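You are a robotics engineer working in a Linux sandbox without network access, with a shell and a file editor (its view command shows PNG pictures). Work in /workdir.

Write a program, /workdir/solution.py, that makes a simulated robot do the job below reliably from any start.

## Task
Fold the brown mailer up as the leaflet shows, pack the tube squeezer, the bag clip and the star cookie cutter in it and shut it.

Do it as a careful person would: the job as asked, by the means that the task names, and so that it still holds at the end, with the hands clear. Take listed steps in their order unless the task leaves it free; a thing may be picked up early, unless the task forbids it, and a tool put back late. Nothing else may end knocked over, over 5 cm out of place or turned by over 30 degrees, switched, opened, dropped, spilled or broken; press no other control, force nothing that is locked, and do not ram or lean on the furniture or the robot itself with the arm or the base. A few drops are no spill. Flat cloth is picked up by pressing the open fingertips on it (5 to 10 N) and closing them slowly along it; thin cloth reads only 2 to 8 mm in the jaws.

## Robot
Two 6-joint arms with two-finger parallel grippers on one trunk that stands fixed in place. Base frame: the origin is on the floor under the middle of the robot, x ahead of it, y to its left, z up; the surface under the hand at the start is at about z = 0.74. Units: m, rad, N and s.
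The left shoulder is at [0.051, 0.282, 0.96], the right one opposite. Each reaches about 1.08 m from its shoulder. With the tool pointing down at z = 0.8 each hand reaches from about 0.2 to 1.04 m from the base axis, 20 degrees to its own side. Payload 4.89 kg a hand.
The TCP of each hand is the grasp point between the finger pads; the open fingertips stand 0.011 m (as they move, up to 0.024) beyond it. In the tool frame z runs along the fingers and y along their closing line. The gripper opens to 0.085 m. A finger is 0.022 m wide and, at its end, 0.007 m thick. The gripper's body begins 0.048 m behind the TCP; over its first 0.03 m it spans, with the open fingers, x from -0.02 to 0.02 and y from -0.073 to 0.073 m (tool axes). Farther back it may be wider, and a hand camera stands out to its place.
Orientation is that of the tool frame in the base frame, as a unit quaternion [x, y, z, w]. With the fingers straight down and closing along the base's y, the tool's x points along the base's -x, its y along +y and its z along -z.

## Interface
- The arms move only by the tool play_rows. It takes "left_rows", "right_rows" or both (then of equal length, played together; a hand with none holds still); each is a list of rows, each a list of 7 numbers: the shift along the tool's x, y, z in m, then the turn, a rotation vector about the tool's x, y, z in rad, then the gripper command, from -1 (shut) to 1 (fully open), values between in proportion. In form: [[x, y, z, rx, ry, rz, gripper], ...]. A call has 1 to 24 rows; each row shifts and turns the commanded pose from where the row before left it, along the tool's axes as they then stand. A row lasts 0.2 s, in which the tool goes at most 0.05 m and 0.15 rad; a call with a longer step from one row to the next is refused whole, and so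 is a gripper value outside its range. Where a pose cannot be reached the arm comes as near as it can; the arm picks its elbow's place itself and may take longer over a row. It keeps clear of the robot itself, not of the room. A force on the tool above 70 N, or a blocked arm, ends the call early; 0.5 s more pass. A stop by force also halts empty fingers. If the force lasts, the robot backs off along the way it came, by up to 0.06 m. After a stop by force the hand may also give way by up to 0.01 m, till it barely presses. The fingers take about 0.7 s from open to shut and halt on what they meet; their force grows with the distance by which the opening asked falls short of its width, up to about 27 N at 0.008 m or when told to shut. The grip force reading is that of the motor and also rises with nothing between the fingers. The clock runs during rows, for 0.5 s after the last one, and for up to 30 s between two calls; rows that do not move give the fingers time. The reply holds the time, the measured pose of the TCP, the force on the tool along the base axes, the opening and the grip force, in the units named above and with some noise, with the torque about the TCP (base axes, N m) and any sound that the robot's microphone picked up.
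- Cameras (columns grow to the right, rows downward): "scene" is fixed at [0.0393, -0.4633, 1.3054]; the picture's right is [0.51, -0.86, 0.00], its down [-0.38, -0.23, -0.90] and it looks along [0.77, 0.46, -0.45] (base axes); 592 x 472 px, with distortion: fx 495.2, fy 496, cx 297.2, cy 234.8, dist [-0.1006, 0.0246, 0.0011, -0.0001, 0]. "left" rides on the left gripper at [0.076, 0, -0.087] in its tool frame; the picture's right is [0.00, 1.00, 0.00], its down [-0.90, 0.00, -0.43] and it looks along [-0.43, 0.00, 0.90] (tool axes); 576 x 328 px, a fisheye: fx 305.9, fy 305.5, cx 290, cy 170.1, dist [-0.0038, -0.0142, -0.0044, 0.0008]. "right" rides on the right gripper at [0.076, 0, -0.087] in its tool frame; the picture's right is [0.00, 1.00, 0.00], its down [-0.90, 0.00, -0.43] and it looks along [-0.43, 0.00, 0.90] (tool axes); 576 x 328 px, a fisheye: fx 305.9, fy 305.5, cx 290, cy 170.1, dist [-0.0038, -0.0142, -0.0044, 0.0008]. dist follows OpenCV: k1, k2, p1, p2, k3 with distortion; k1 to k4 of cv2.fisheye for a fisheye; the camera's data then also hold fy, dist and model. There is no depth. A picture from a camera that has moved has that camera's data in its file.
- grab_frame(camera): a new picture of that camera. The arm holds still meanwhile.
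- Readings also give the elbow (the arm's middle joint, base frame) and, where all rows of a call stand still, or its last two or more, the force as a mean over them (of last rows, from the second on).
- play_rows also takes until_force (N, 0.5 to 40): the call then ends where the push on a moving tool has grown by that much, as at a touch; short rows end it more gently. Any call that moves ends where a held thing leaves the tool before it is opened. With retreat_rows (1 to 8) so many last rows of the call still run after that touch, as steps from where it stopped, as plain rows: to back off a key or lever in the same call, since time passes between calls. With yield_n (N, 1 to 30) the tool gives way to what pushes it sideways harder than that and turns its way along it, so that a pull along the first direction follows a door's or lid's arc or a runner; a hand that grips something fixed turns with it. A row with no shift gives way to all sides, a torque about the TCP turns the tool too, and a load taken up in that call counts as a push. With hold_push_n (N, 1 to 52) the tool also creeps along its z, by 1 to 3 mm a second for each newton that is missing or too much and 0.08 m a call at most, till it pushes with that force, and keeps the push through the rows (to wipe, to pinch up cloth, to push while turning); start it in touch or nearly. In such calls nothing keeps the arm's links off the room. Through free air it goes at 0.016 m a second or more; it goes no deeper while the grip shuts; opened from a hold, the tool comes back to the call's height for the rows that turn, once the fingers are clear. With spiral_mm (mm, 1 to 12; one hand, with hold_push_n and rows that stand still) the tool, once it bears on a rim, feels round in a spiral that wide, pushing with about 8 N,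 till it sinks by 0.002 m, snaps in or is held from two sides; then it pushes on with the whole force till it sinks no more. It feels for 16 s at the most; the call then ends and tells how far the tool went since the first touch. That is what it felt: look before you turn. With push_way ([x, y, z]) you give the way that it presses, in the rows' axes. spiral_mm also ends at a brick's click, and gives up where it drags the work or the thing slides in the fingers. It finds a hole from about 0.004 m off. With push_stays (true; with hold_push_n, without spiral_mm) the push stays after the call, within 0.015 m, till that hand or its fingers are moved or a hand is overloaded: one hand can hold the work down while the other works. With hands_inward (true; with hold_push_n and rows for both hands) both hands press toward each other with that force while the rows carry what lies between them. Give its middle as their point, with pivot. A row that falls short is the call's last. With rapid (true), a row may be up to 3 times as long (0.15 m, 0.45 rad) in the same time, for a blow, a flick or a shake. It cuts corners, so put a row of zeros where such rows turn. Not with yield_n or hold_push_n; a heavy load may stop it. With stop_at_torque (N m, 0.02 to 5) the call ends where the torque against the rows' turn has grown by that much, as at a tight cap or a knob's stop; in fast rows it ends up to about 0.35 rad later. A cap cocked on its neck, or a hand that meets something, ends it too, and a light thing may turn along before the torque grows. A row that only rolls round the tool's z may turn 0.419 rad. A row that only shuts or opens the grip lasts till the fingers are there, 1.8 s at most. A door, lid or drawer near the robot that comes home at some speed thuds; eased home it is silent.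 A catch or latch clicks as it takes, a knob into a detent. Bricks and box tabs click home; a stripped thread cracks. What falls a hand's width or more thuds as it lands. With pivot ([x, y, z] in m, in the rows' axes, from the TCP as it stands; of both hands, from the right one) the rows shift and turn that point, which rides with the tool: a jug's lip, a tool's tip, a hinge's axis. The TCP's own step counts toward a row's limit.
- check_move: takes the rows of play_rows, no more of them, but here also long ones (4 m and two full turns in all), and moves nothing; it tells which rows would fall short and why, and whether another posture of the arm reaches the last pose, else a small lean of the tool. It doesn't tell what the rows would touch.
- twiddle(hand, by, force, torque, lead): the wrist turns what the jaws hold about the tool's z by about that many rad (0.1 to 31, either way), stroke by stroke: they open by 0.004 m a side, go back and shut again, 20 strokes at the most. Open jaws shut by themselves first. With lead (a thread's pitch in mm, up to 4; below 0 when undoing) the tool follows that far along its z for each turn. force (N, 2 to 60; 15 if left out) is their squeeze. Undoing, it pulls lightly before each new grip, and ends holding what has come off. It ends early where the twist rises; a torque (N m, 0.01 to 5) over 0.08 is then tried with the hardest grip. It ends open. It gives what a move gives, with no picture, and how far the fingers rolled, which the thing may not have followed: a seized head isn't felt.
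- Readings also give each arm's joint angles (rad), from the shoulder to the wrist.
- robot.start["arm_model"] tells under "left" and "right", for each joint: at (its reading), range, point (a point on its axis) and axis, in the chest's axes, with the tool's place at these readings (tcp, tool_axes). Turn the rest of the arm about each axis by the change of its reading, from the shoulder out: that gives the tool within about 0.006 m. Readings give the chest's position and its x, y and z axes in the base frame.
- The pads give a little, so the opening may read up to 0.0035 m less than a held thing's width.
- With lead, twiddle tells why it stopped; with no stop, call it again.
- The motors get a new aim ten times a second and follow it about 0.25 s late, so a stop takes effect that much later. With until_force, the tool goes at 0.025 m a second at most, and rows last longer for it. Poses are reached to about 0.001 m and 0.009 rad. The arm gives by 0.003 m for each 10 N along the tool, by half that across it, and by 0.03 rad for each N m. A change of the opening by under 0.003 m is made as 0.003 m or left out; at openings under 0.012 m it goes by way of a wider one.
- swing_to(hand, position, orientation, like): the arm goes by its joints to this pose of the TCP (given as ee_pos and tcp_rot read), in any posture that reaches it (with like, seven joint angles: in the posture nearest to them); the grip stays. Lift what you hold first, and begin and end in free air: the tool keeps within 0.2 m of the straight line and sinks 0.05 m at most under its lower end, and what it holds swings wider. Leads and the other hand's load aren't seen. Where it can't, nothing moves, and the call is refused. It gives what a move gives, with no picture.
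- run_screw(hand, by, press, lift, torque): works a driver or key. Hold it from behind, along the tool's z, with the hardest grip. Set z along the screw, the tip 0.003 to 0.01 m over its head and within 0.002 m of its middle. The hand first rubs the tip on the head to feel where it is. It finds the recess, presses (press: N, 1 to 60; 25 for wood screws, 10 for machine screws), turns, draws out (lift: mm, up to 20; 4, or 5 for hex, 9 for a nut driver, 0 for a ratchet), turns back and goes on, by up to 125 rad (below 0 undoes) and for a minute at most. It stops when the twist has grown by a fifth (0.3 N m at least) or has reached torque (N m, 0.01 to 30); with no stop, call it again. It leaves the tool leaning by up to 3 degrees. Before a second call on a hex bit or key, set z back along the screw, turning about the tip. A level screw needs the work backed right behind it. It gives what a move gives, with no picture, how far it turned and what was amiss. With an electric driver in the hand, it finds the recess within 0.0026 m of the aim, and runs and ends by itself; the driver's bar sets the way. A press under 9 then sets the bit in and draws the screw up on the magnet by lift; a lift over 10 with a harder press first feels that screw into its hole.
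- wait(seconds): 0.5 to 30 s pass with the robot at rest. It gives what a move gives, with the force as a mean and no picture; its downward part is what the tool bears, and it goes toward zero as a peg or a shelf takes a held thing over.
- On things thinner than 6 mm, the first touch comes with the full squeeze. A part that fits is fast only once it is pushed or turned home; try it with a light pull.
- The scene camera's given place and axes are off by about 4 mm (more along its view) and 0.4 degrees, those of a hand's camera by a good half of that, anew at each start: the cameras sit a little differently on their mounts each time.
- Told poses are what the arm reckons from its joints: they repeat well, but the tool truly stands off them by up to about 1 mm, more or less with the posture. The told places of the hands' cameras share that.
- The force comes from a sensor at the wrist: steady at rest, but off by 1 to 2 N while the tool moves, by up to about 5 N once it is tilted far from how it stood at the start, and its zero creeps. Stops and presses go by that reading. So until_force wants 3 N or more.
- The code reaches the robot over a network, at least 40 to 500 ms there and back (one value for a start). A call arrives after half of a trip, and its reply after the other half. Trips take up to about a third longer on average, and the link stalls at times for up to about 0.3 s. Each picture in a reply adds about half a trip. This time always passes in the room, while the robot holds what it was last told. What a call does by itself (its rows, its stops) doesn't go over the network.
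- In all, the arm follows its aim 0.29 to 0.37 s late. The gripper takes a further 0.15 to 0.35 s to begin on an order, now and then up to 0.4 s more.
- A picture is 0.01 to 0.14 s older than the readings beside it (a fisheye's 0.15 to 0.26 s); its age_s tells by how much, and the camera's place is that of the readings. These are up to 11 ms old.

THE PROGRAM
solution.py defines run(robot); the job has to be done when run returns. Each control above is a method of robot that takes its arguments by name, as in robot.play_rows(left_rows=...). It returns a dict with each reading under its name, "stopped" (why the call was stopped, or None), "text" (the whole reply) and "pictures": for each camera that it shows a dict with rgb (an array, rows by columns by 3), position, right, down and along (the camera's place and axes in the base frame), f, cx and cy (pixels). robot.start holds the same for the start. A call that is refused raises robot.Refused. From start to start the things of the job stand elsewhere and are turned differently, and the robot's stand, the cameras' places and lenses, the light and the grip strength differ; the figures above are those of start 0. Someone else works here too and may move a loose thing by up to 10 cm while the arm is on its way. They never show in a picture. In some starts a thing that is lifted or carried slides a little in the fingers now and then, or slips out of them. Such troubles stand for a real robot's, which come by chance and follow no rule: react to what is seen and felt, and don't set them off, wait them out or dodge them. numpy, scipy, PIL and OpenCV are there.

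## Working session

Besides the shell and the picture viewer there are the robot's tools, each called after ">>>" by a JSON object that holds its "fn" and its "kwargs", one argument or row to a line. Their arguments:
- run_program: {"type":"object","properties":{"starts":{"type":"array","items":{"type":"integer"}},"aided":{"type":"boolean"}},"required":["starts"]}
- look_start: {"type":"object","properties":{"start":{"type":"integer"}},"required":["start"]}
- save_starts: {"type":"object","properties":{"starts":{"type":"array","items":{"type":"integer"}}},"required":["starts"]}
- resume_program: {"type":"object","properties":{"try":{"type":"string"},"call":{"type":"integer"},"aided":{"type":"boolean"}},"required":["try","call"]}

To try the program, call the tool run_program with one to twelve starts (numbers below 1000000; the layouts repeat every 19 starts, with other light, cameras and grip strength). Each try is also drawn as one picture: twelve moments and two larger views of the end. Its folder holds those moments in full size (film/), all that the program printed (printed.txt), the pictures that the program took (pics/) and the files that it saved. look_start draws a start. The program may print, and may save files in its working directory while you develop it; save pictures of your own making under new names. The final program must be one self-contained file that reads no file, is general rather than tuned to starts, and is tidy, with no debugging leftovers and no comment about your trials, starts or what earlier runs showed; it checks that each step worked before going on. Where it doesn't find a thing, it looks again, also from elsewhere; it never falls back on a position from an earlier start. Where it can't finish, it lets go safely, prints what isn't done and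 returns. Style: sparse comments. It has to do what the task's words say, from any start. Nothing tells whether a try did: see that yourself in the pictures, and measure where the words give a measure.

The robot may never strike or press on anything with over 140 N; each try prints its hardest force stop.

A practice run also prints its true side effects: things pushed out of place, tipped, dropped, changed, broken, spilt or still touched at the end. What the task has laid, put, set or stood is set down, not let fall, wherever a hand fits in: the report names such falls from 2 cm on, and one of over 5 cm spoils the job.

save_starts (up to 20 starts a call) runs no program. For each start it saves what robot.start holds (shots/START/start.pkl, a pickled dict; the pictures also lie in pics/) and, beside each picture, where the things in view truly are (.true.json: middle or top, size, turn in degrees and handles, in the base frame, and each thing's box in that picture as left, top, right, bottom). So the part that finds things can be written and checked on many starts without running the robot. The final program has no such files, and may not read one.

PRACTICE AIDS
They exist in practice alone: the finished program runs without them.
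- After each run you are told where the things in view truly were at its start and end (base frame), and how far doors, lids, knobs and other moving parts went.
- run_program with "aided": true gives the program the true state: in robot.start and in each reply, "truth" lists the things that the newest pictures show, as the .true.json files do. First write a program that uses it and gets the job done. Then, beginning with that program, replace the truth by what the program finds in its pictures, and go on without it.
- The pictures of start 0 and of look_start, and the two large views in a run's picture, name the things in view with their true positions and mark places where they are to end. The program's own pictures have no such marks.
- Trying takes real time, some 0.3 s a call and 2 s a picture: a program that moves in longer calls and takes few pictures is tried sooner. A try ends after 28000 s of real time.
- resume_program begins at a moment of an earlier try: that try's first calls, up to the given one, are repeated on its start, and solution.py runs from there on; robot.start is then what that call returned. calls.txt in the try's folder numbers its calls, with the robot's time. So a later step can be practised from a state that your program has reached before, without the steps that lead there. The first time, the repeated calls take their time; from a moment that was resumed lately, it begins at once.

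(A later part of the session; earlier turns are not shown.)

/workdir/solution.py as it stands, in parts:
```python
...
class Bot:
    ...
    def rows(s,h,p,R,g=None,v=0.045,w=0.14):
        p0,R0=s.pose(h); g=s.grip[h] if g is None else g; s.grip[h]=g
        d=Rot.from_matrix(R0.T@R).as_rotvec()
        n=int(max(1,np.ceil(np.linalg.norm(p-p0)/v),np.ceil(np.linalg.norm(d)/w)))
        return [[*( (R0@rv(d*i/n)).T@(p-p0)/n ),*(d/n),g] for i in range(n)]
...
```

>>> {"fn": "run_program", "kwargs": {
  "starts": [0],
  "aided": true
}}

```text
start 0: the program ran to its end; ended at 8 s after 9 calls; force stops 0; side effects: none; picture: runs/002_start0/film.png
truly, at the start (base frame, m): brown mailer middle [0.743, -0.037, 0.741], turned -118.0 degrees; tube squeezer middle [0.766, -0.257, 0.748], turned -93.0 degrees; brown mailer inside top [0.746, -0.039, 0.743], turned -118.0 degrees; bag clip middle [0.793, 0.292, 0.748], turned -39.0 degrees; star cookie cutter middle [0.709, 0.412, 0.748], turned -161.0 degrees; brown mailer right inner wall middle [0.651, -0.207, 0.741], turned to -0.0 degrees (shut 90.0, open 0.0); brown mailer right wall top middle [0.667, -0.177, 0.741], turned to -0.0 degrees (shut 90.0, open 0.0); brown mailer right outer wall middle [0.683, -0.147, 0.741], turned to -0.0 degrees (shut 90.0, open 0.0); brown mailer right front ear middle [0.618, -0.097, 0.741], turned to -0.0 degrees (shut 90.0, open 0.0); brown mailer left front ear middle [0.724, 0.101, 0.741], turned to -0.0 degrees (shut 90.0, open 0.0); brown mailer right back ear middle [0.761, -0.174, 0.741], turned to 0.0 degrees (shut 90.0, open 0.0); brown mailer front wall middle [0.67, 0.003, 0.741], turned to 0.0 degrees (shut 90.0, open 0.0); brown mailer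 right lid wing middle [0.837, -0.207, 0.741], turned to 0.0 degrees (shut 90.0, open 0.0); brown mailer left wall top middle [0.819, 0.104, 0.741], turned to -0.0 degrees (shut 90.0, open 0.0); brown mailer left inner wall middle [0.835, 0.134, 0.741], turned to -0.0 degrees (shut 90.0, open 0.0); brown mailer left outer wall middle [0.802, 0.073, 0.741], turned to -0.0 degrees (shut 90.0, open 0.0)
truly, at the end (base frame, m): brown mailer middle [0.743, -0.037, 0.741], turned -118.0 degrees; tube squeezer middle [0.766, -0.257, 0.748], turned -93.0 degrees; brown mailer inside top [0.746, -0.039, 0.743], turned -118.0 degrees; bag clip middle [0.793, 0.292, 0.748], turned -39.0 degrees; star cookie cutter middle [0.709, 0.412, 0.748], turned -161.0 degrees; brown mailer right lid wing middle [0.837, -0.207, 0.741], turned to 0.0 degrees (shut 90.0, open 0.0); brown mailer right back ear middle [0.761, -0.174, 0.741], turned to 0.0 degrees (shut 90.0, open 0.0); brown mailer lid middle [0.887, -0.115, 0.741], turned to -0.0 degrees (shut 90.0, open 0.0); brown mailer right inner wall middle [0.651, -0.207, 0.741], turned to -0.0 degrees (shut 90.0, open 0.0); brown mailer right wall top middle [0.667, -0.177, 0.741], turned to -0.0 degrees (shut 90.0, open 0.0); brown mailer tuck flap middle [0.956, -0.152, 0.741], turned to -0.0 degrees (shut 90.0, open 0.0); brown mailer right outer wall middle [0.683, -0.147, 0.741], turned to -0.0 degrees (shut 90.0, open 0.0); leaflet middle [1.081, -0.247, 0.873], turned -105.0 degrees; brown mailer back wall middle [0.816, -0.076, 0.741], turned to -0.0 degrees (shut 90.0, open 0.0); brown mailer right front ear middle [0.618, -0.097, 0.741], turned to -0.0 degrees (shut 90.0, open 0.0); brown mailer left lid wing middle [0.937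, -0.022, 0.741], turned to 0.0 degrees (shut 90.0, open 0.0)
truly, parts that move: brown mailer right inner wall turns from 90 (shut) to 0 (open) degrees: -0 at the start, -0 to -0 on the way, -0 at the end; brown mailer right wall top turns from 90 (shut) to 0 (open) degrees: -0 at the start, -0 to -0 on the way, -0 at the end; brown mailer right outer wall turns from 90 (shut) to 0 (open) degrees: -0 at the start, -0 to -0 on the way, -0 at the end; brown mailer right front ear turns from 90 (shut) to 0 (open) degrees: -0 at the start, -0 to -0 on the way, -0 at the end; brown mailer left front ear turns from 90 (shut) to 0 (open) degrees: -0 at the start, -0 to -0 on the way, -0 at the end; brown mailer right back ear turns from 90 (shut) to 0 (open) degrees: 0 at the start, 0 to 0 on the way, 0 at the end; brown mailer front wall turns from 90 (shut) to 0 (open) degrees: 0 at the start, 0 to 0 on the way, 0 at the end; brown mailer right lid wing turns from 90 (shut) to 0 (open) degrees: 0 at the start, 0 to 0 on the way, 0 at the end
 0.0001, 0.0], [-0.0001, 1.0, 0.0], [0.0, 0.0, 1.0]] dict_keys([])
time_s: 3.5
left_ee_pos: [0.55, 0.4503, 1.0503]
left_tcp_rot: [0.0, 1.0, 0.0, 0.001]
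left_contact_force: [0.1, -0.1, 0.1]
left_torque: [0.01, 0.0, 0.0]
left_gripper_width: 0.0851
left_finger_force: 0.0
left_joint angles: [-0.339, -0.021, 0.0, 1.831, 1.81, 1.571, -0.339]
left_elbow: [0.0541, 0.4101, 1.3851]
right_ee_pos: [0.6999, -0.0499, 0.9997]
right_tcp_rot: [-0.001, 0.976, -0.003, -0.217]
right_contact_force: [-0.1, -0.2, -1.4]
right_torque: [0.03, 0.1, -0.06]
right_gripper_width: 0.0851
right_finger_force: 0.0
right_joint angles: [0.302, 0.922, 0.0, 0.539, 1.038, 1.45, 0.274]
right_elbow: [0.3811, -0.313, 1.217]
right joints allow a turn about the tool's z of: [2.793, -3.316]
chest position: [0.0, 0.0001, 0.96]
chest axes: [[1.0, 0.0003, -0.0001], [-0.0003, 1.0, -0.0001], [0.0001, 0.0001, 1.0]]
taken
time_s: 5.2
left_ee_pos: [0.55, 0.4503, 1.0504]
left_tcp_rot: [0.0, 1.0, 0.0, 0.001]
left_contact_force: [0.0, 0.1, 0.2]
left_torque: [-0.01, -0.01, 0.0]
left_gripper_width: 0.0851
left_finger_force: 0.1
left_joint angles: [-0.339, -0.021, 0.0, 1.831, 1.81, 1.569, -0.34]
left_elbow: [0.0541, 0.4101, 1.3851]
right_ee_pos: [0.7601, -0.0501, 0.9203]
right_tcp_rot: [0.242, 0.958, 0.037, -0.147]
right_contact_force: [0.2, 0.8, -0.3]
right_torque: [-0.1, 0.03, -0.01]
right_gripper_width: 0.0851
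right_finger_force: 0.0
right_joint angles: [0.253, 0.916, 0.0, 0.771, 1.459, 1.365, 0.724]
right_elbow: [0.3849, -0.329, 1.2188]
right joints allow a turn about the tool's z of: [2.269, -3.665]
chest position: [-0.0002, 0.0, 0.96]
chest axes: [[1.0, 0.0, 0.0001], [0.0, 1.0, 0.0], [-0.0001, 0.0, 1.0]]
taken
time_s: 7.5
left_ee_pos: [0.55, 0.4502, 1.0503]
left_tcp_rot: [0.0, 1.0, 0.0, 0.001]
left_contact_force: [0.0, 0.3, 0.3]
left_torque: [-0.04, 0.0, -0.02]
left_gripper_width: 0.0851
left_finger_force: 0.1
left_joint angles: [-0.339, -0.021, 0.0, 1.831, 1.81, 1.569, -0.34]
left_elbow: [0.0541, 0.4101, 1.3851]
right_ee_pos: [0.8197, -0.2805, 0.9493]
right_tcp_rot: [0.143, 0.944, -0.042, 0.294]
right_contact_force: [1.3, 1.4, 0.7]
right_torque: [-0.15, 0.15, -0.13]
right_gripper_width: 0.0851
right_finger_force: 0.1
right_joint angles: [0.072, 0.578, 0.0, 1.593, 2.742, 1.773, 0.312]
right_elbow: [0.291, -0.3968, 1.316]
right joints allow a turn about the tool's z of: [2.618, -3.316]
chest position: [-0.0001, 0.0, 0.96]
chest axes: [[1.0, -0.0001, 0.0], [0.0001, 1.0, 0.0], [0.0, 0.0, 1.0]]
taken
taken
taken
```

```bash
cd /workdir; ls -R runs/002_start0; head -c 5000 runs/002_start0/printed.txt | tail -c 2500; cat runs/002_start0/calls.txt
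```

```text
runs/002_start0:
calls.txt
film
film.png
pics
printed.txt
snap_a.pkl
snap_b.pkl
snap_c.pkl
snap_d.pkl
snap_e.pkl
solution.py

runs/002_start0/film:
00_0s.png
01_0s.png
02_5s.png
03_5s.png
04_5s.png
05_5s.png
06_8s.png
07_8s.png
08_8s.png
09_8s.png
10_8s.png
11_8s.png

runs/002_start0/pics:
000_left.json
000_left.png
000_right.json
000_right.png
000_scene.json
000_scene.png
003_right.json
003_right.png
006_right.json
006_right.png
008_right.json
008_right.png
009_scene.json
009_scene.png
010_left.json
010_left.png
8, 0.0], 'pivot': [0.817, 0.101, 0.741], 'now': -0.0, 'shut_open': [90.0, 0.0]}
{'name': 'brown mailer left inner wall', 'centre': [0.835, 0.134, 0.741], 'handles': [[0.846, 0.154, 0.741]], 'moves': 'turns', 'axis': [0.88, -0.48, 0.0], 'pivot': [0.82, 0.107, 0.741], 'now': -0.0, 'shut_open': [90.0, 0.0]}
{'name': 'brown mailer left outer wall', 'centre': [0.802, 0.073, 0.741], 'moves': 'turns', 'axis': [0.88, -0.48, 0.0], 'pivot': [0.787, 0.045, 0.741], 'now': -0.0, 'shut_open': [90.0, 0.0]}
['Refused', 'start']
time_s: 1.7
left_ee_pos: [0.55, 0.4506, 1.0504]
left_tcp_rot: [0.0, 1.0, -0.002, 0.001]
left_contact_force: [-0.4, -0.3, 0.1]
left_torque: [0.04, -0.07, 0.0]
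left_gripper_width: 0.0851
left_finger_force: 0.1
left_joint angles: [-0.34, -0.021, 0.0, 1.831, 1.81, 1.567, -0.342]
left_elbow: [0.0541, 0.4101, 1.3851]
right_ee_pos: [0.6019, -0.2441, 1.0418]
right_tcp_rot: [0.0, 1.0, 0.0, -0.001]
right_contact_force: [0.2, 0.6, 0.3]
right_torque: [-0.06, 0.02, -0.02]
right_gripper_width: 0.0851
right_finger_force: 0.1
right_joint angles: [0.077, 0.175, 0.0, 1.639, 1.812, 1.571, 0.077]
right_elbow: [0.1329, -0.4069, 1.3787]
left joints allow a turn about the tool's z of: [2.618, -3.316]
chest position: [-0.0001, 0.0, 0.96]
chest axes: [[1.0, 0.0001, 0.0], [-0.0001, 1.0, 0.0], [0.0, 0.0, 1.0]] dict_keys([])
time_s: 3.5
left_ee_pos: [0.55, 0.4503, 1.0503]
left_tcp_rot: [0.0, 1.0, 0.0, 0.001]
left_contact_force: [0.1, -0.1, 0.1]
left_torque: [0.01, 0.0, 0.0]
left_gripper_width: 0.0851
left_finger_force: 0.0
left_joint angles: [-0.339, -0.021, 0.0, 1.831, 1.81, 1.571, -0.339]
left_elbow: [0.0541, 0.4101, 1.3851]
right_ee_pos: [0.6999, -0.0499, 0.9997]
right_tcp_rot: [-0.001, 0.976, -0.003, -0.217]
right_contact_force: [-0.1, -0.2, -1.4]
right_torque: [0.03, 0.1, -0.06]
right_gripper_width: 0.0851
right_finger_force: 0.0
right_joint angles: [0.302, 0.922, 0.0, 0.539, 1.038, 1.45, 0.274]
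right_elbow: [0.3811, -0.313, 1.217]
right joints allow a turn about the tool's z of: [2.793, -3.316]
chest position: [0.0, 0.0001, 0.96]
chest axes: [[1.0, 0.0003, -0.0001], [-0.0003, 1.0, -0.0001], [0.0001, 0.0001, 1.0]]
taken
time_s: 5.2
left_ee_pos: [0.55, 0.4503, 1.0504]
left_tcp_rot: [0.0, 1.0, 0.0, 0.001]
left_contact_force: [0.0, 0.1, 0.2]
left_torque: [-0.01, -0.01, 0.0]
left_gripper_width: 0.0851
left_finger_force: 0.1
left_joint angles: [-0.339, -0.021, 0.0, 1.831, 1.81, 1.569, -0.34]
left_elbow: [0.0541, 0.4101, 1.3851]
right_ee_pos: [0.7601, -0.0501, 0.9203]
right_tc1 1.7 s play_rows
2 3.5 s play_rows
3 3.7 s grab_frame
4 5.2 s play_rows
5 5.3 s grab_frame
6 7.5 s play_rows
7 7.6 s grab_frame
8 7.8 s grab_frame
9 7.9 s grab_frame
```

View /workdir/runs/002_start0/film.png

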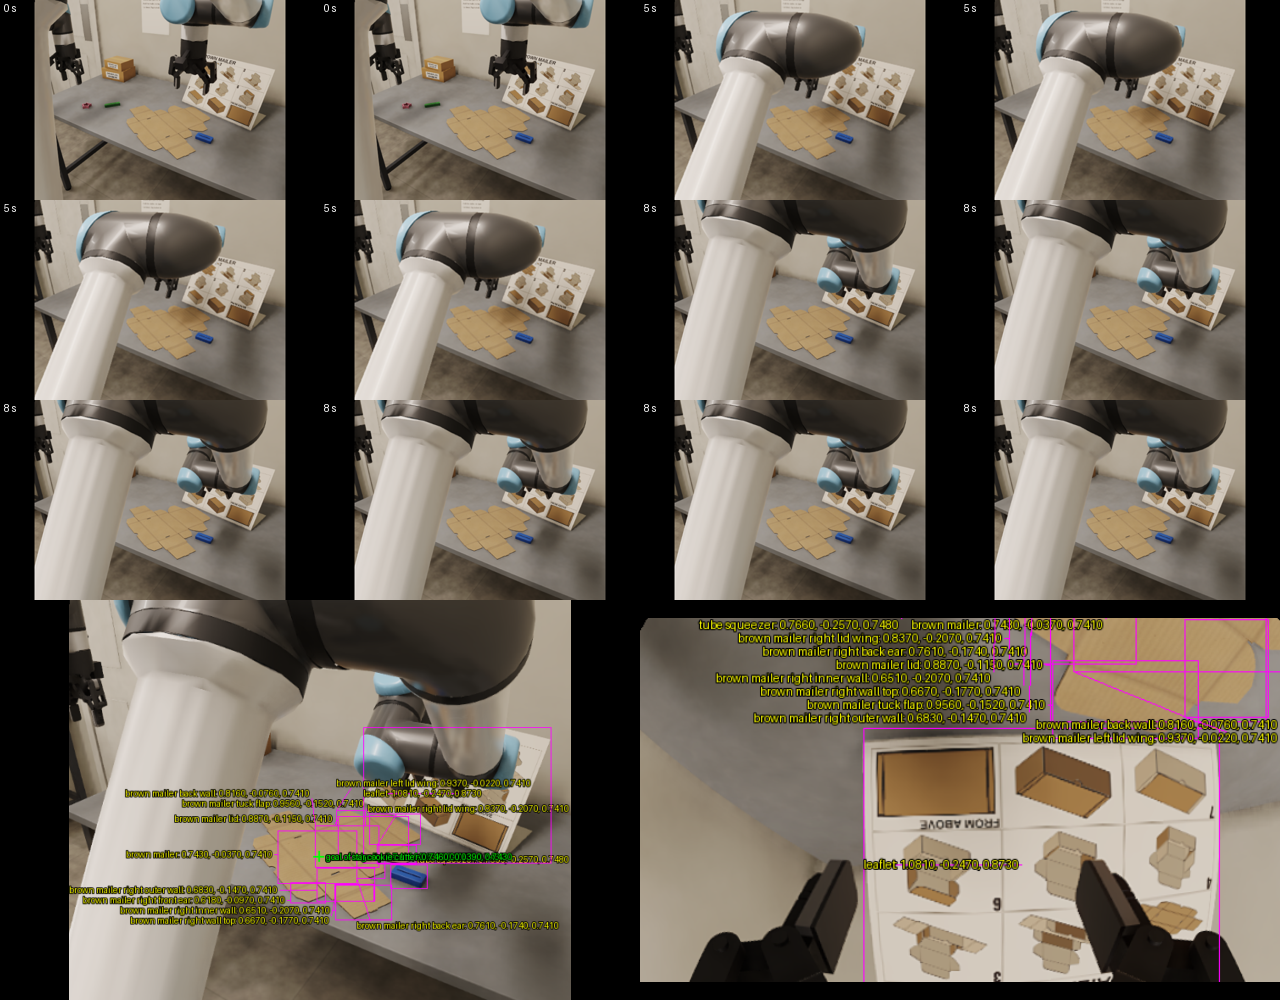

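```bash
cd /workdir; python3 -c "
import cv2,numpy as np
p='runs/002_start0/pics/'
a=cv2.imread(p+'008_right.png')[::-1,::-1][0:240,30:400]
cv2.imwrite('w/a.png',cv2.resize(a,None,fx=4,fy=4,interpolation=cv2.INTER_CUBIC))
a=np.vstack([cv2.imread(p+'003_right.png'),cv2.imread(p+'006_right.png')])
cv2.imwrite('w/b.png',cv2.resize(a,None,fx=2,fy=2,interpolation=cv2.INTER_CUBIC))
"
```

```text
(no output)
```

View /workdir/w/a.png

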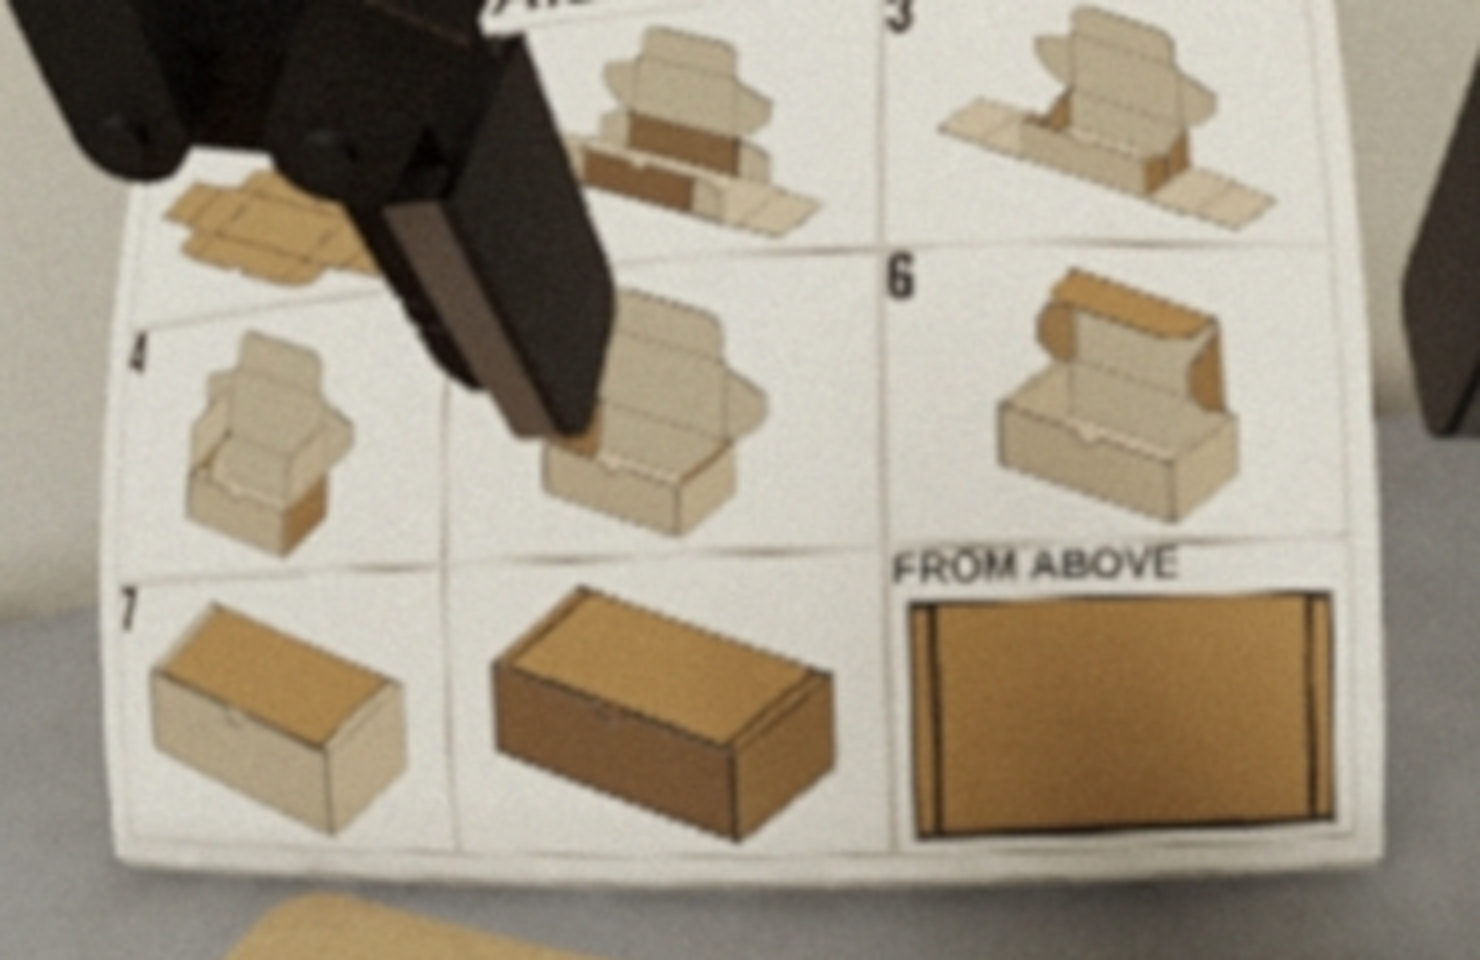

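View /workdir/w/b.png

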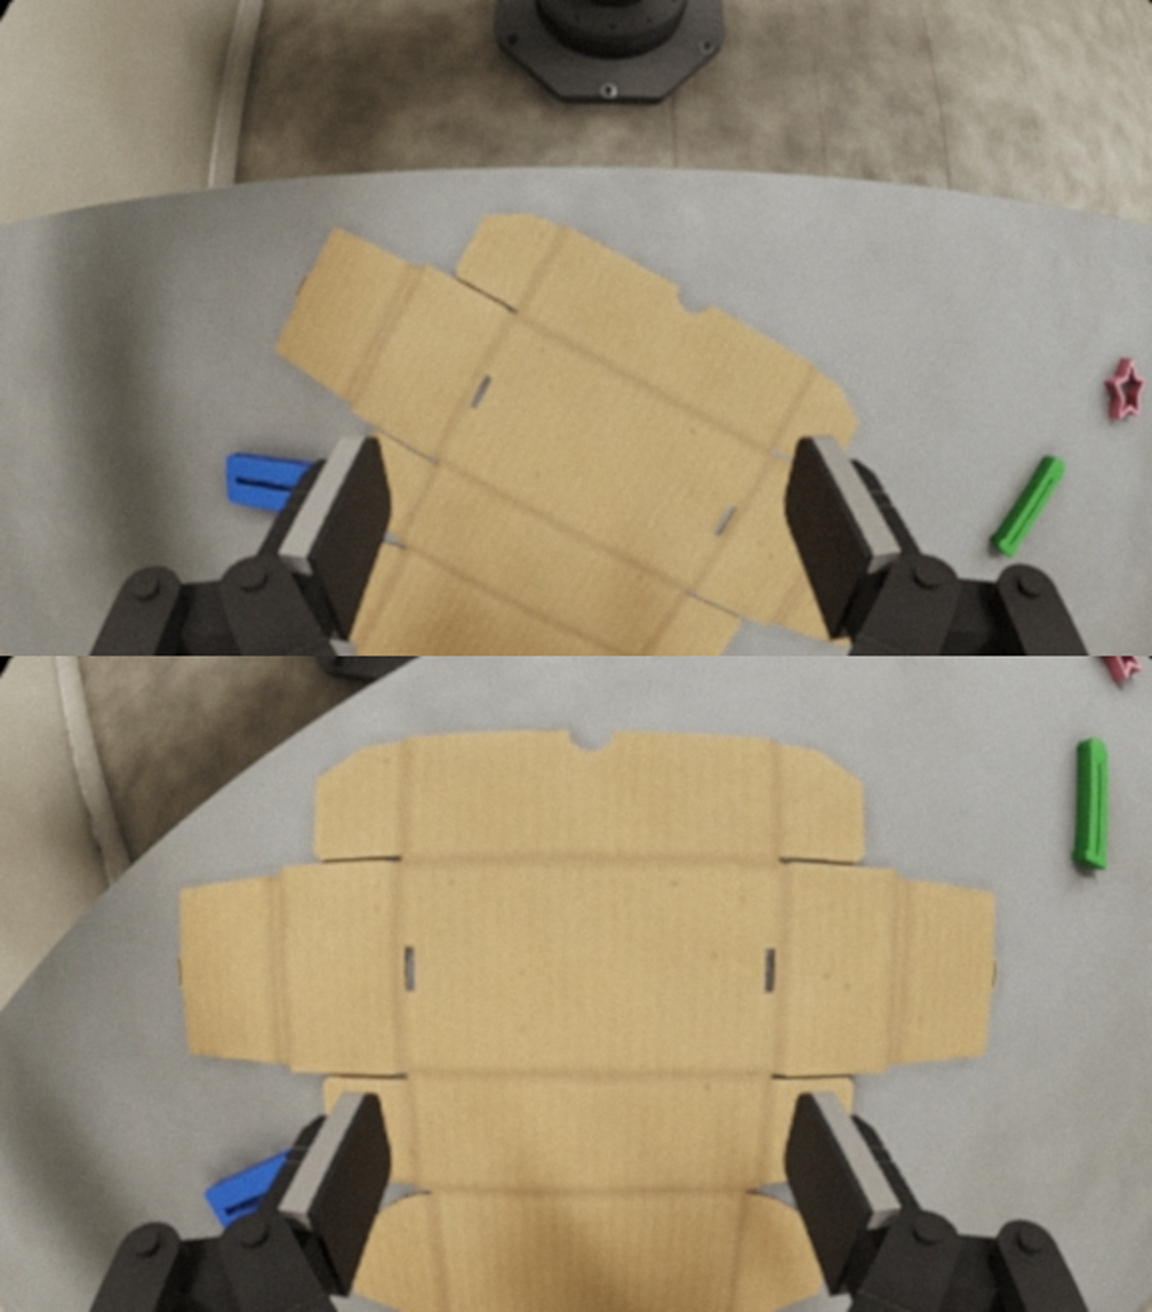

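```bash
cd /workdir; python3 -m pip list 2>/dev/null | head -50; which gcc g++ cc; python3 --version; free -g
cat > w/cam.py <<'E'
import numpy as np, cv2, json, pickle
def project(pic,P):
    P=np.asarray(P,float); d=P-np.asarray(pic['position'])
    x=d@np.asarray(pic['right']); y=d@np.asarray(pic['down']); z=d@np.asarray(pic['along'])
    k=pic.get('dist',[0]*5)
    if pic.get('model')=='fisheye':
        r=np.hypot(x,y)+1e-12; t=np.arctan2(r,z); t2=t*t
        s=t*(1+t2*(k[0]+t2*(k[1]+t2*(k[2]+t2*k[3]))))/r; a,b=x*s,y*s
    else:
        x,y=x/z,y/z; r2=x*x+y*y; s=1+r2*(k[0]+r2*(k[1]+r2*k[4]))
        a=x*s+2*k[2]*x*y+k[3]*(r2+2*x*x); b=y*s+k[2]*(r2+2*y*y)+2*k[3]*x*y
    return np.stack([pic['cx']+pic['f']*a,pic['cy']+pic.get('fy',pic['f'])*b],-1)
def load(base):
    p=json.load(open(base+'.json')); p['rgb']=cv2.imread(base+'.png')[:,:,::-1].copy(); return p
def ortho(pic,c,yaw,xr,yr,res,z=0.743):
    X,Y=np.meshgrid(np.arange(xr[0],xr[1],res),np.arange(yr[1],yr[0],-res))
    cs,sn=np.cos(yaw),np.sin(yaw)
    P=np.stack([c[0]+cs*X-sn*Y,c[1]+sn*X+cs*Y,X*0+z],-1)
    uv=project(pic,P).astype(np.float32)
    return cv2.remap(pic['rgb'],uv[...,0],uv[...,1],cv2.INTER_CUBIC)
E
python3 - <<'E'
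import json,numpy as np,collections
acc=collections.defaultdict(list)
for i in range(19):
    T={}
    for c in ['scene','left','right']:
        for t in json.load(open(f'/workdir/shots/{i}/pics/000_{c}.true.json'))['things']: T[t['name']]=t
    m=T['brown mailer']; a=np.radians(m['yaw']); R=np.array([[np.cos(a),-np.sin(a),0],[np.sin(a),np.cos(a),0],[0,0,1]])
    for n,t in T.items():
        if 'pivot' in t:
            acc[n].append(np.r_[R.T@(np.array(t['centre'])-m['centre']),R.T@(np.array(t['pivot'])-m['centre']),R.T@t['axis'], t['shut_open']])
        if n in('leaflet','stock carton'): print(i,t)
np.set_printoptions(precision=1,suppress=True,linewidth=200)
for n,v in sorted(acc.items()):
    v=np.array(v); print(n.ljust(32),len(v),v.mean(0)[:6]*1000,v.mean(0)[6:])
E
```

```text
Python 3.13.15
               total        used        free      shared  buff/cache   available
Mem:               3           0           3           0           0           3
Swap:              0           0           0
2 {'name': 'stock carton', 'centre': [0.965, 0.56, 0.78], 'size': [0.2, 0.15, 0.08], 'yaw': -87.0, 'tilt': 0, 'foot_top_z': [0.74, 0.82], 'box': [503, 233, 583, 300]}
5 {'name': 'leaflet', 'centre': [0.811, -0.285, 0.873], 'size': [0.42, 0.193, 0.265], 'yaw': -100.0, 'tilt': 0, 'foot_top_z': [0.74, 1.005], 'box': [-12, 131, 332, 390]}
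7 {'name': 'stock carton', 'centre': [0.965, 0.5, 0.85], 'size': [0.17, 0.13, 0.06], 'yaw': -94.0, 'tilt': 0, 'foot_top_z': [0.82, 0.88], 'box': [520, 256, 589, 331]}
10 {'name': 'leaflet', 'centre': [0.895, -0.254, 0.873], 'size': [0.42, 0.193, 0.265], 'yaw': -87.0, 'tilt': 0, 'foot_top_z': [0.74, 1.005], 'box': [137, 183, 445, 384]}
brown mailer back wall           11 [ 0.  83.1  0.  -0.1 51.5  0. ] [ 1. -0.  0. 90.  0.]
brown mailer front wall          12 [  0.  -82.8   0.   -0.1 -51.5   0. ] [-1.  0.  0. 90.  0.]
brown mailer left back ear       14 [-112.3   81.8    0.   -89.7   83.9    0. ] [ 0.  1.  0. 90.  0.]
brown mailer left front ear      14 [-112.7  -81.3    0.   -90.1  -83.6    0. ] [ 0.  1.  0. 90.  0.]
brown mailer left inner wall     14 [-193.8    0.2    0.  -163.     0.3    0. ] [ 0.  1.  0. 90.  0.]
brown mailer left lid wing       7 [-105.1  164.3    0.   -82.1  163.     0. ] [-0.  1.  0. 90.  0.]
brown mailer left outer wall     14 [-125.     0.4    0.   -93.2    0.3    0. ] [ 0.  1.  0. 90.  0.]
brown mailer left wall top       14 [-159.7    0.2    0.  -156.3    0.2    0. ] [ 0.  1.  0. 90.  0.]
brown mailer lid                 9 [  0.  164.6   0.    0.1 114.3   0. ] [ 1. -0.  0. 90.  0.]
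brown mailer right back ear      15 [112.6  81.2   0.   90.1  83.6   0. ] [-0. -1.  0. 90.  0.]
brown mailer right front ear     15 [112.3 -81.7   0.   89.8 -83.9   0. ] [-0. -1.  0. 90.  0.]
brown mailer right inner wall    15 [193.8  -0.4   0.  163.2  -0.4   0. ] [-0. -1.  0. 90.  0.]
brown mailer right lid wing      11 [105.4 163.9   0.1  82.3 162.5   0. ] [-0. -1.  0. 90.  0.]
brown mailer right outer wall    15 [125.2  -0.3   0.   93.5  -0.2   0. ] [-0. -1.  0. 90.  0.]
brown mailer right wall top      15 [159.8  -0.4   0.  156.4  -0.4   0. ] [-0. -1.  0. 90.  0.]
brown mailer tuck flap           9 [  0.2 242.1   0.    0.2 214.    0. ] [ 1. -0.  0. 90.  0.]which: no gcc in (/usr/local/sbin:/usr/local/bin:/usr/sbin:/usr/bin:/sbin:/bin)
which: no g++ in (/usr/local/sbin:/usr/local/bin:/usr/sbin:/usr/bin:/sbin:/bin)
which: no cc in (/usr/local/sbin:/usr/local/bin:/usr/sbin:/usr/bin:/sbin:/bin)
```

```bash
cd /workdir; cat > w/base.py <<'E'
import numpy as np, cv2, pickle, time
from scipy.spatial.transform import Rotation as Rot
np.set_printoptions(precision=1,suppress=True,linewidth=200)
HANDS=('left','right')
def rv(v): return Rot.from_rotvec(np.asarray(v,float)).as_matrix()
def rx(d): return rv([np.radians(d),0,0])
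def ry(d): return rv([0,np.radians(d),0])
def rz(d): return rv([0,0,np.radians(d)])
def unit(v):
    v=np.asarray(v,float); return v/np.linalg.norm(v)
def frame(z,x):
    z=unit(z); x=np.asarray(x,float); x=unit(x-z*(x@z)); return np.column_stack([x,np.cross(z,x),z])
def tip_len(w):
    y=0.037-(0.085-w)/2
    return 0.011+np.sqrt(0.0575**2-y*y)-0.044
class Bot:
    """Poses are of the fingertips' middle, in the box frame, mm."""
    def __init__(s,robot):
        s.r=robot; s.last=robot.start; s.T={}
        s.w={h:robot.start[h+'_gripper_width']*1000 for h in HANDS}
        s.w={h:0 if w<1.5 else min(w,85) for h,w in s.w.items()}
        s.cmd={h:s.meas(h) for h in HANDS}
        s.note(robot.start)
        s.o=np.zeros(3); s.B=np.eye(3)
    def note(s,r):
        for t in r.get('truth',[]): s.T[t['name'].replace('brown mailer ','')]=t
    def boxframe(s):
        m=s.T['brown mailer']; s.o=np.array([*m['centre'][:2],0.74]); s.B=rz(m['yaw'])
    def meas(s,h):
        return np.array(s.last[h+'_ee_pos'],float), Rot.from_quat(s.last[h+'_tcp_rot']).as_matrix()
    def tcp(s,p,R,w):
        R=s.B@R; return s.o+s.B@np.asarray(p,float)/1000-R[:,2]*tip_len(w/1000),R
    def tip(s,h,cmd=False):
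        p,R=s.cmd[h] if cmd else s.meas(h)
        w=s.w[h]/1000 if cmd else min(s.last[h+'_gripper_width'],.085)
        return s.B.T@(p+R[:,2]*tip_len(w)-s.o)*1000, s.B.T@R
    def force(s,h): return s.B.T@np.array(s.last[h+'_contact_force'])
    def move(s,left=None,right=None,v=45,wmax=0.14,hold=0,**k):
        paths={h:p for h,p in(('left',left),('right',right)) if p is not None}
        paths={h:(p if isinstance(p,list) else [p]) for h,p in paths.items()}
        N=max(len(p) for p in paths.values())
        cur={h:(*s.tip(h,True),s.w[h]) for h in paths}
        seq={h:[] for h in paths}
        for i in range(N):
            tg={}
            for h,p in paths.items():
                q=p[min(i,len(p)-1)]
                tg[h]=(np.asarray(q[0],float),q[1],q[2] if len(q)>2 else cur[h][2])
            n=1
            for h in paths:
                a,b=cur[h],tg[h]
                ang=Rot.from_matrix(a[1].T@b[1]).magnitude()
                n=max(n,np.ceil((np.linalg.norm(b[0]-a[0])+24*ang)/v-1e-6),np.ceil(ang/wmax),np.ceil(abs(a[2]-b[2])/22))
            for h in paths:
                a,b=cur[h],tg[h]; d=Rot.from_matrix(a[1].T@b[1]).as_rotvec()
                for t in np.arange(1,n+1)/n:
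                    w=a[2]+(b[2]-a[2])*t
                    seq[h].append((*s.tcp(a[0]+(b[0]-a[0])*t,a[1]@rv(d*t),w),w))
                cur[h]=b
        for h in paths: seq[h]+= [seq[h][-1]]*hold
        M=len(next(iter(seq.values())))
        for i in range(0,M,24):
            kw={}
            for h in paths:
                p,R=s.cmd[h]; rows=[]
                for q,Q,w in seq[h][i:i+24]:
                    rows.append([float(x) for x in(*(R.T@(q-p)),*Rot.from_matrix(R.T@Q).as_rotvec(),np.clip(w/42.5-1,-1,1))]); p,R=q,Q
                kw[h+'_rows']=rows; s.cmd[h]=(p,R); s.w[h]=w
            s.last=s.r.play_rows(**kw,**k); s.note(s.last)
            if s.last['stopped'] or 'hold_push_n' in k:
                for h in paths: s.cmd[h]=s.meas(h)
                if s.last['stopped']:
                    print('STOP',s.last['stopped']); break
        return s.last
    def snap(s,c):
        r=s.r.grab_frame(camera=c); s.note(r); return r
    def rep(s,tag='',parts=()):
        o=f"{tag} t={s.last['time_s']:.0f}"
        for h in HANDS: o+=f" {h[0]}:{s.tip(h)[0]} F{s.force(h)} w{s.last[h+'_gripper_width']*1000:.0f}"
        for p in parts: o+=f" {p}={s.T.get(p,{}).get('now')}"
        print(o)
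DOWN=frame([0,0,-1],[0,-1,0])
E
cat w/base.py > solution.py; cat >> solution.py <<'E'
def run(robot):
    b=Bot(robot); b.boxframe()
    b.move(left=([-300,0,250],DOWN,0),right=([0,40,270],rx(-20)@DOWN,0))
    b.snap('right')
    b.move(right=([0,200,200],rx(-20)@DOWN,0))
    b.snap('right')
    L=ry(-25)@DOWN
    b.move(left=([-30,0,60],L,0),right=([245,0,60],DOWN,0))
    b.move(left=([-30,0,15],L,0),right=([245,0,10],DOWN,0)); b.rep('above')
    r=b.move(right=([245,0,-5],DOWN,0),until_force=4,v=1); b.rep('table'); print(r['text'])
    for i in range(2): b.move(right=b.tip('right',True)); b.rep('still')
    r=b.move(left=([-30,0,-5],L,0),until_force=8,v=1); b.rep('base')
    for i in range(2): b.move(left=b.tip('left',True)); b.rep('still')
    z=b.tip('right')[0][2]+b.force('right')[2]*0.3
    P=('right inner wall','right wall top','right outer wall')
    b.move(right=([245,0,z+0.7],DOWN,0),hold=2); b.rep('up')
    b.snap('scene'); b.snap('right')
    for x in np.arange(238,225,-1.0):
        b.move(right=([x,0,z+0.7],DOWN,0),hold=2); b.rep('in',P)
        if b.force('right')[0]>3: break
    for i in range(1,12):
        b.move(right=([x-0.02*i*i,0,z+0.7+i],DOWN,0),hold=2); b.rep('lift',P)
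    b.snap('scene'); b.snap('right'); b.rep('end',P)
E
```

```text
(no output)
```

>>> {"fn": "run_program", "kwargs": {
  "starts": [4],
  "aided": true
}}

```text
start 4: the program ran to its end; ended at 58 s after 41 calls; force stops 0; side effects: post mailer is still touched; picture: runs/003_start4/film.png
truly, at the start (base frame, m): brown mailer middle [0.616, -0.037, 0.741], turned -101.0 degrees; tube squeezer middle [0.724, -0.266, 0.748], turned 28.0 degrees; brown mailer inside top [0.62, -0.038, 0.743], turned -101.0 degrees; bag clip middle [0.76, 0.167, 0.748], turned 44.0 degrees; star cookie cutter middle [0.602, 0.307, 0.748], turned 109.0 degrees; brown mailer right inner wall middle [0.58, -0.228, 0.741], turned to -0.0 degrees (shut 90.0, open 0.0); brown mailer right wall top middle [0.586, -0.194, 0.741], turned to -0.0 degrees (shut 90.0, open 0.0); brown mailer right front ear middle [0.515, -0.133, 0.741], turned to -0.0 degrees (shut 90.0, open 0.0); brown mailer right outer wall middle [0.593, -0.16, 0.741], turned to -0.0 degrees (shut 90.0, open 0.0); brown mailer left inner wall middle [0.653, 0.153, 0.741], turned to -0.0 degrees (shut 90.0, open 0.0); brown mailer right back ear middle [0.675, -0.163, 0.741], turned to 0.0 degrees (shut 90.0, open 0.0); brown mailer left wall top middle [0.647, 0.119, 0.741], turned to -0.0 degrees (shut 90.0, open 0.0); brown mailer left front ear middle [0.558, 0.088, 0.741], turned to -0.0 degrees (shut 90.0, open 0.0); brown mailer left outer wall middle [0.64, 0.085, 0.741], turned to -0.0 degrees (shut 90.0, open 0.0); brown mailer front wall middle [0.535, -0.022, 0.741], turned to 0.0 degrees (shut 90.0, open 0.0); brown mailer left back ear middle [0.718, 0.058, 0.741], turned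 to 0.0 degrees (shut 90.0, open 0.0)
truly, at the end (base frame, m): brown mailer middle [0.616, -0.037, 0.741], turned -101.0 degrees; tube squeezer middle [0.724, -0.266, 0.748], turned 28.0 degrees; brown mailer inside top [0.62, -0.038, 0.743], turned -101.0 degrees; bag clip middle [0.76, 0.167, 0.748], turned 44.0 degrees; star cookie cutter middle [0.602, 0.307, 0.748], turned 109.0 degrees; brown mailer right inner wall middle [0.58, -0.228, 0.741], turned to -0.0 degrees (shut 90.0, open 0.0); brown mailer right wall top middle [0.586, -0.194, 0.741], turned to -0.0 degrees (shut 90.0, open 0.0); brown mailer left outer wall middle [0.64, 0.085, 0.741], turned to 0.0 degrees (shut 90.0, open 0.0); brown mailer front wall middle [0.535, -0.022, 0.741], turned to 0.0 degrees (shut 90.0, open 0.0); brown mailer back wall middle [0.698, -0.053, 0.741], turned to 0.0 degrees (shut 90.0, open 0.0); brown mailer left front ear middle [0.558, 0.089, 0.741], turned to 0.0 degrees (shut 90.0, open 0.0); brown mailer left back ear middle [0.718, 0.058, 0.741], turned to 0.0 degrees (shut 90.0, open 0.0); brown mailer right outer wall middle [0.593, -0.16, 0.741], turned to 0.0 degrees (shut 90.0, open 0.0); brown mailer left wall top middle [0.647, 0.12, 0.741], turned to -0.0 degrees (shut 90.0, open 0.0); brown mailer right front ear middle [0.515, -0.132, 0.742], turned to 0.0 degrees (shut 90.0, open 0.0); brown mailer left inner wall middle [0.653, 0.153, 0.741], turned to -0.0 degrees (shut 90.0, open 0.0)
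truly, parts that move: brown mailer right inner wall turns from 90 (shut) to 0 (open) degrees: -0 at the start, -0 to -0 on the way, -0 at the end; brown mailer right wall top turns from 90 (shut) to 0 (open) degrees: -0 at the start, -0 to -0 on the way, -0 at the end; brown mailer right front ear turns from 90 (shut) to 0 (open) degrees: -0 at the start, -0 to -0 on the way, 0 at the end; brown mailer right outer wall turns from 90 (shut) to 0 (open) degrees: -0 at the start, -0 to -0 on the way, 0 at the end; brown mailer left inner wall turns from 90 (shut) to 0 (open) degrees: -0 at the start, -0 to -0 on the way, -0 at the end; brown mailer right back ear turns from 90 (shut) to 0 (open) degrees: 0 at the start, 0 to 0 on the way, 0 at the end; brown mailer left wall top turns from 90 (shut) to 0 (open) degrees: -0 at the start, -0 to -0 on the way, -0 at the end; brown mailer left front ear turns from 90 (shut) to 0 (open) degrees: -0 at the start, -0 to -0 on the way, 0 at the end
ll=0.0
in t=37 l:[-30.3  -0.3   3.9] F[0.9 0.2 3.1] w0 r:[228.8 -30.3  17.2] F[-0.  -0.8 -0.6] w0 right inner wall=-0.0 right wall top=-0.0 right outer wall=0.0
in t=38 l:[-30.3  -0.3   3.9] F[0.6 0.3 3. ] w0 r:[228.  -30.9  17.2] F[ 0.4 -0.3 -0.7] w0 right inner wall=-0.0 right wall top=-0.0 right outer wall=0.0
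in t=40 l:[-30.3  -0.3   3.9] F[0.7 0.1 3.1] w0 r:[227.3 -30.1  17.2] F[-0.2 -0.4 -0.7] w0 right inner wall=-0.0 right wall top=-0.0 right outer wall=0.0
in t=41 l:[-30.3  -0.3   3.9] F[ 0.6 -0.1  3. ] w0 r:[226.  -29.8  17.3] F[-0.2 -0.4 -0.1] w0 right inner wall=-0.0 right wall top=-0.0 right outer wall=0.0
lift t=42 l:[-30.3  -0.3   3.9] F[0.8 0.3 3.1] w0 r:[226.  -29.7  18.6] F[ 0.1 -1.  -0.3] w0 right inner wall=-0.0 right wall top=-0.0 right outer wall=0.0
lift t=44 l:[-30.3  -0.3   3.9] F[0.7 0.2 3.1] w0 r:[225.9 -29.9  19.4] F[ 0.  -0.6 -0.4] w0 right inner wall=-0.0 right wall top=-0.0 right outer wall=0.0
lift t=46 l:[-30.3  -0.3   3.9] F[0.5 0.1 3.2] w0 r:[226.  -29.9  20.4] F[-0.  -0.4 -0.4] w0 right inner wall=-0.0 right wall top=-0.0 right outer wall=0.0
lift t=47 l:[-30.3  -0.3   3.9] F[ 0.5 -0.   3.1] w0 r:[225.9 -29.9  21.5] F[-0.3 -0.5 -0.3] w0 right inner wall=-0.0 right wall top=-0.0 right outer wall=0.0
lift t=48 l:[-30.4  -0.3   3.9] F[0.7 0.  2.9] w0 r:[225.1 -30.6  22.2] F[ 0.4 -0.   0.1] w0 right inner wall=-0.0 right wall top=-0.0 right outer wall=0.0
lift t=50 l:[-30.4  -0.3   3.9] F[0.4 0.1 2.9] w0 r:[225.3 -30.5  23.3] F[ 0.2 -0.1 -0.5] w0 right inner wall=-0.0 right wall top=-0.0 right outer wall=0.0
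lift t=51 l:[-30.4  -0.3   3.9] F[0.5 0.1 3.1] w0 r:[224.9 -29.9  24.1] F[ 0.4 -0.8 -0.2] w0 right inner wall=-0.0 right wall top=-0.0 right outer wall=0.0
lift t=53 l:[-30.4  -0.3   3.9] F[0.8 0.2 3.2] w0 r:[224.9 -30.   24.9] F[ 0.3 -0.6 -0.3] w0 right inner wall=-0.0 right wall top=-0.0 right outer wall=0.0
lift t=54 l:[-30.4  -0.3   3.9] F[0.7 0.  3.2] w0 r:[223.9 -30.7  26. ] F[ 0.2 -0.5 -0.6] w0 right inner wall=-0.0 right wall top=-0.0 right outer wall=0.0
lift t=56 l:[-30.4  -0.3   3.9] F[0.6 0.1 3. ] w0 r:[224.  -30.7  27.1] F[-0.3 -1.  -0.5] w0 right inner wall=-0.0 right wall top=-0.0 right outer wall=0.0
lift t=57 l:[-30.4  -0.3   3.9] F[0.8 0.3 2.9] w0 r:[223.3 -29.9  28.2] F[ 0.6 -0.3 -0.4] w0 right inner wall=-0.0 right wall top=-0.0 right outer wall=0.0
end t=57 l:[-30.4  -0.3   3.9] F[0.8 0.3 2.9] w0 r:[223.3 -29.9  28.2] F[ 0.6 -0.3 -0.4] w0 right inner wall=-0.0 right wall top=-0.0 right outer wall=0.0
```

```bash
cd /workdir; head -45 runs/003_start4/printed.txt; ls runs/003_start4/pics
```

```text
above t=8 l:[-30.3  -0.6  14.6] F[-0.5  0.   0.8] w0 r:[244.7 -30.2  20.7] F[-0.9 -0.8 -0.6] w0
table t=12 l:[-30.3  -0.6  14.6] F[-0.6 -0.2  0.6] w0 r:[244.8 -29.9   5.5] F[ 0.2 -0.9  0.4] w0
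time_s: 12.3
left_ee_pos: [0.6231, 0.0028, 0.7766]
left_tcp_rot: [0.096, 0.972, -0.214, -0.019]
left_contact_force: [-0.1, 0.6, 0.6]
left_torque: [-0.06, 0.0, -0.04]
left_gripper_width: 0.0
left_finger_force: 25.5
left_joint angles: [0.295, 0.726, 0.0, 1.665, 2.44, 1.14, 0.112]
left_elbow: [0.3281, 0.3312, 1.278]
right_ee_pos: [0.5397, -0.2717, 0.7697]
right_tcp_rot: [0.097, 0.995, 0.003, 0.004]
right_contact_force: [-0.9, 0.0, 0.4]
right_torque: [0.01, -0.12, 0.02]
right_gripper_width: 0.0
right_finger_force: 25.8
right_joint angles: [0.028, 0.433, 0.0, 2.164, 2.604, 1.566, 0.22]
right_elbow: [0.238, -0.4079, 1.3461]
right joints allow a turn about the tool's z of: [2.793, -3.142]
chest position: [0.0001, 0.0, 0.9601]
chest axes: [[1.0, 0.0, 0.0], [0.0, 1.0, 0.0], [0.0, 0.0, 1.0]]
still t=13 l:[-30.3  -0.6  14.6] F[-0.6  0.1  0.5] w0 r:[244.8 -29.9   5.6] F[-0.1 -0.9  0.5] w0
still t=14 l:[-30.3  -0.6  14.6] F[-0.9 -0.3  0.6] w0 r:[244.8 -29.9   5.6] F[-0.7 -0.8  0.3] w0
STOP stopped in row 17 (left hand): the force on the tool changed by as much as was asked; the commanded pose now lies on the row's line, as far along as the tool got
base t=18 l:[-30.3  -0.3   3.9] F[ 0.8 -0.   2.8] w0 r:[244.8 -29.9   5.6] F[-0.2 -0.7 -0.2] w0
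still t=20 l:[-30.3  -0.3   3.9] F[1.  0.5 2.8] w0 r:[244.8 -29.9   5.6] F[-0.6 -0.7  0.4] w0
still t=20 l:[-30.3  -0.3   3.9] F[1.1 0.3 2.8] w0 r:[244.8 -29.9   5.6] F[-0.1 -0.8  0.4] w0
up t=22 l:[-30.3  -0.3   3.9] F[ 0.8 -0.1  3.1] w0 r:[244.7 -30.4  17.2] F[ 0.   0.  -0.5] w0
in t=24 l:[-30.3  -0.3   3.9] F[0.5 0.1 3.1] w0 r:[237.8 -30.3  17. ] F[-0.2 -0.4 -0.4] w0 right inner wall=-0.0 right wall top=-0.0 right outer wall=0.0
in t=25 l:[-30.3  -0.3   3.9] F[ 0.5 -0.   2.8] w0 r:[236.6 -30.1  17.1] F[ 0.1 -0.6 -0.8] w0 right inner wall=-0.0 right wall top=-0.0 right outer wall=0.0
in t=27 l:[-30.3  -0.3   3.9] F[1.  0.1 3.1] w0 r:[236.6 -30.1  17.2] F[-0.1 -0.8 -0.7] w0 right inner wall=-0.0 right wall top=-0.0 right outer wall=0.0
in t=28 l:[-30.3  -0.3   3.9] F[0.9 0.1 3.1] w0 r:[235.  -30.   17.1] F[ 0.3 -0.3 -0.3] w0 right inner wall=-0.0 right wall top=-0.0 right outer wall=0.0
in t=30 l:[-30.3  -0.3   3.9] F[0.7 0.1 2.9] w0 r:[233.5 -29.8  17. ] F[ 0.3 -0.4 -0.4] w0 right inner wall=-0.0 right wall top=-0.0 right outer wall=0.0
in t=31 l:[-30.3  -0.3   3.9] F[0.8 0.1 2.9] w0 r:[232.9 -30.5  17.1] F[ 0.4 -0.4 -1.1] w0 right inner wall=-0.0 right wall top=-0.0 right outer wall=0.0
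in t=32 l:[-30.3  -0.3   3.9] F[0.7 0.2 3. ] w0 r:[231.4 -30.4  17.2] F[-0.3 -0.5 -1. ] w0 right inner wall=-0.0 right wall top=-0.0 right outer wall=0.0
in t=34 l:[-30.3  -0.3   3.9] F[0.7 0.  2.9] w0 r:[231.4 -30.4  17.2] F[-0.4 -0.7 -0.8] w0 right inner wall=-0.0 right wall top=-0.0 right outer wall=0.0
in t=35 l:[-30.3  -0.3   3.9] F[ 0.7 -0.1  3.1] w0 r:[230.2 -30.3  17. ] F[ 0.5 -0.3 -0.1] w0 right inner wall=-0.0 right wall top=-0.0 right outer wall=0.0
in t=37 l:[-30.3  -0.3   3.9] F[0.9 0.2 3.1] w0 r:[228.8 -30.3  17.2] F[-0.  -0.8 -0.6] w0 right inner wall=-0.0 right wall top=-0.0 right outer wall=0.0
in t=38 l:[-30.3  -0.3   3.9] F[0.6 0.3 3. ] w0 r:[228.  -30.9  17.2] F[ 0.4 -0.3 -0.7] w0 right inner wall=-0.0 right wall top=-0.0 right outer wall=0.0
in t=40 l:[-30.3  -0.3   3.9] F[0.7 0.1 3.1] w0 r:[227.3 -30.1  17.2] F[-0.2 -0.4 -0.7] w0 right inner wall=-0.0 right wall top=-0.0 right outer wall=0.0
in t=41 l:[-30.3  -0.3   3.9] F[ 0.6 -0.1  3. ] w0 r:[226.  -29.8  17.3] F[-0.2 -0.4 -0.1] w0 right inner wall=-0.0 right wall top=-0.0 right outer wall=0.0
lift t=42 l:[-30.3  -0.3   3.9] F[0.8 0.3 3.1] w0 r:[226.  -29.7  18.6] F[ 0.1 -1.  -0.3] w0 right inner wall=-0.0 right wall top=-0.0 right outer wall=0.0
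lift t=44 l:[-30.3  -0.3   3.9] F[0.7 0.2 3.1] w0 r:[225.9 -29.9  19.4] F[ 0.  -0.6 -0.4] w0 right inner wall=-0.0 right wall top=-0.0 right outer wall=0.0
lift t=46 l:[-30.3  -0.3   3.9] F[0.5 0.1 3.2] w0 r:[226.  -29.9  20.4] F[-0.  -0.4 -0.4] w0 right inner wall=-0.0 right wall top=-0.0 right outer wall=0.0
000_left.json
000_left.png
000_right.json
000_right.png
000_scene.json
000_scene.png
002_right.json
002_right.png
004_right.json
004_right.png
017_scene.json
017_scene.png
018_right.json
018_right.png
049_scene.json
049_scene.png
050_right.json
050_right.png
```

```bash
cd /workdir; python3 -c "
import sys; sys.path.insert(0,'w')
from cam import *
p='runs/003_start4/pics/'
a=ortho(load(p+'002_right'),[0.616,-0.037],np.radians(-101),[-0.25,0.25],[-0.14,0.30],0.0005)
b=ortho(load(p+'004_right'),[0.616,-0.037],np.radians(-101),[-0.25,0.25],[-0.14,0.30],0.0005)
cv2.imwrite('w/a.png',np.hstack([a,b])[:,:,::-1])
"
```

```text
(no output)
```

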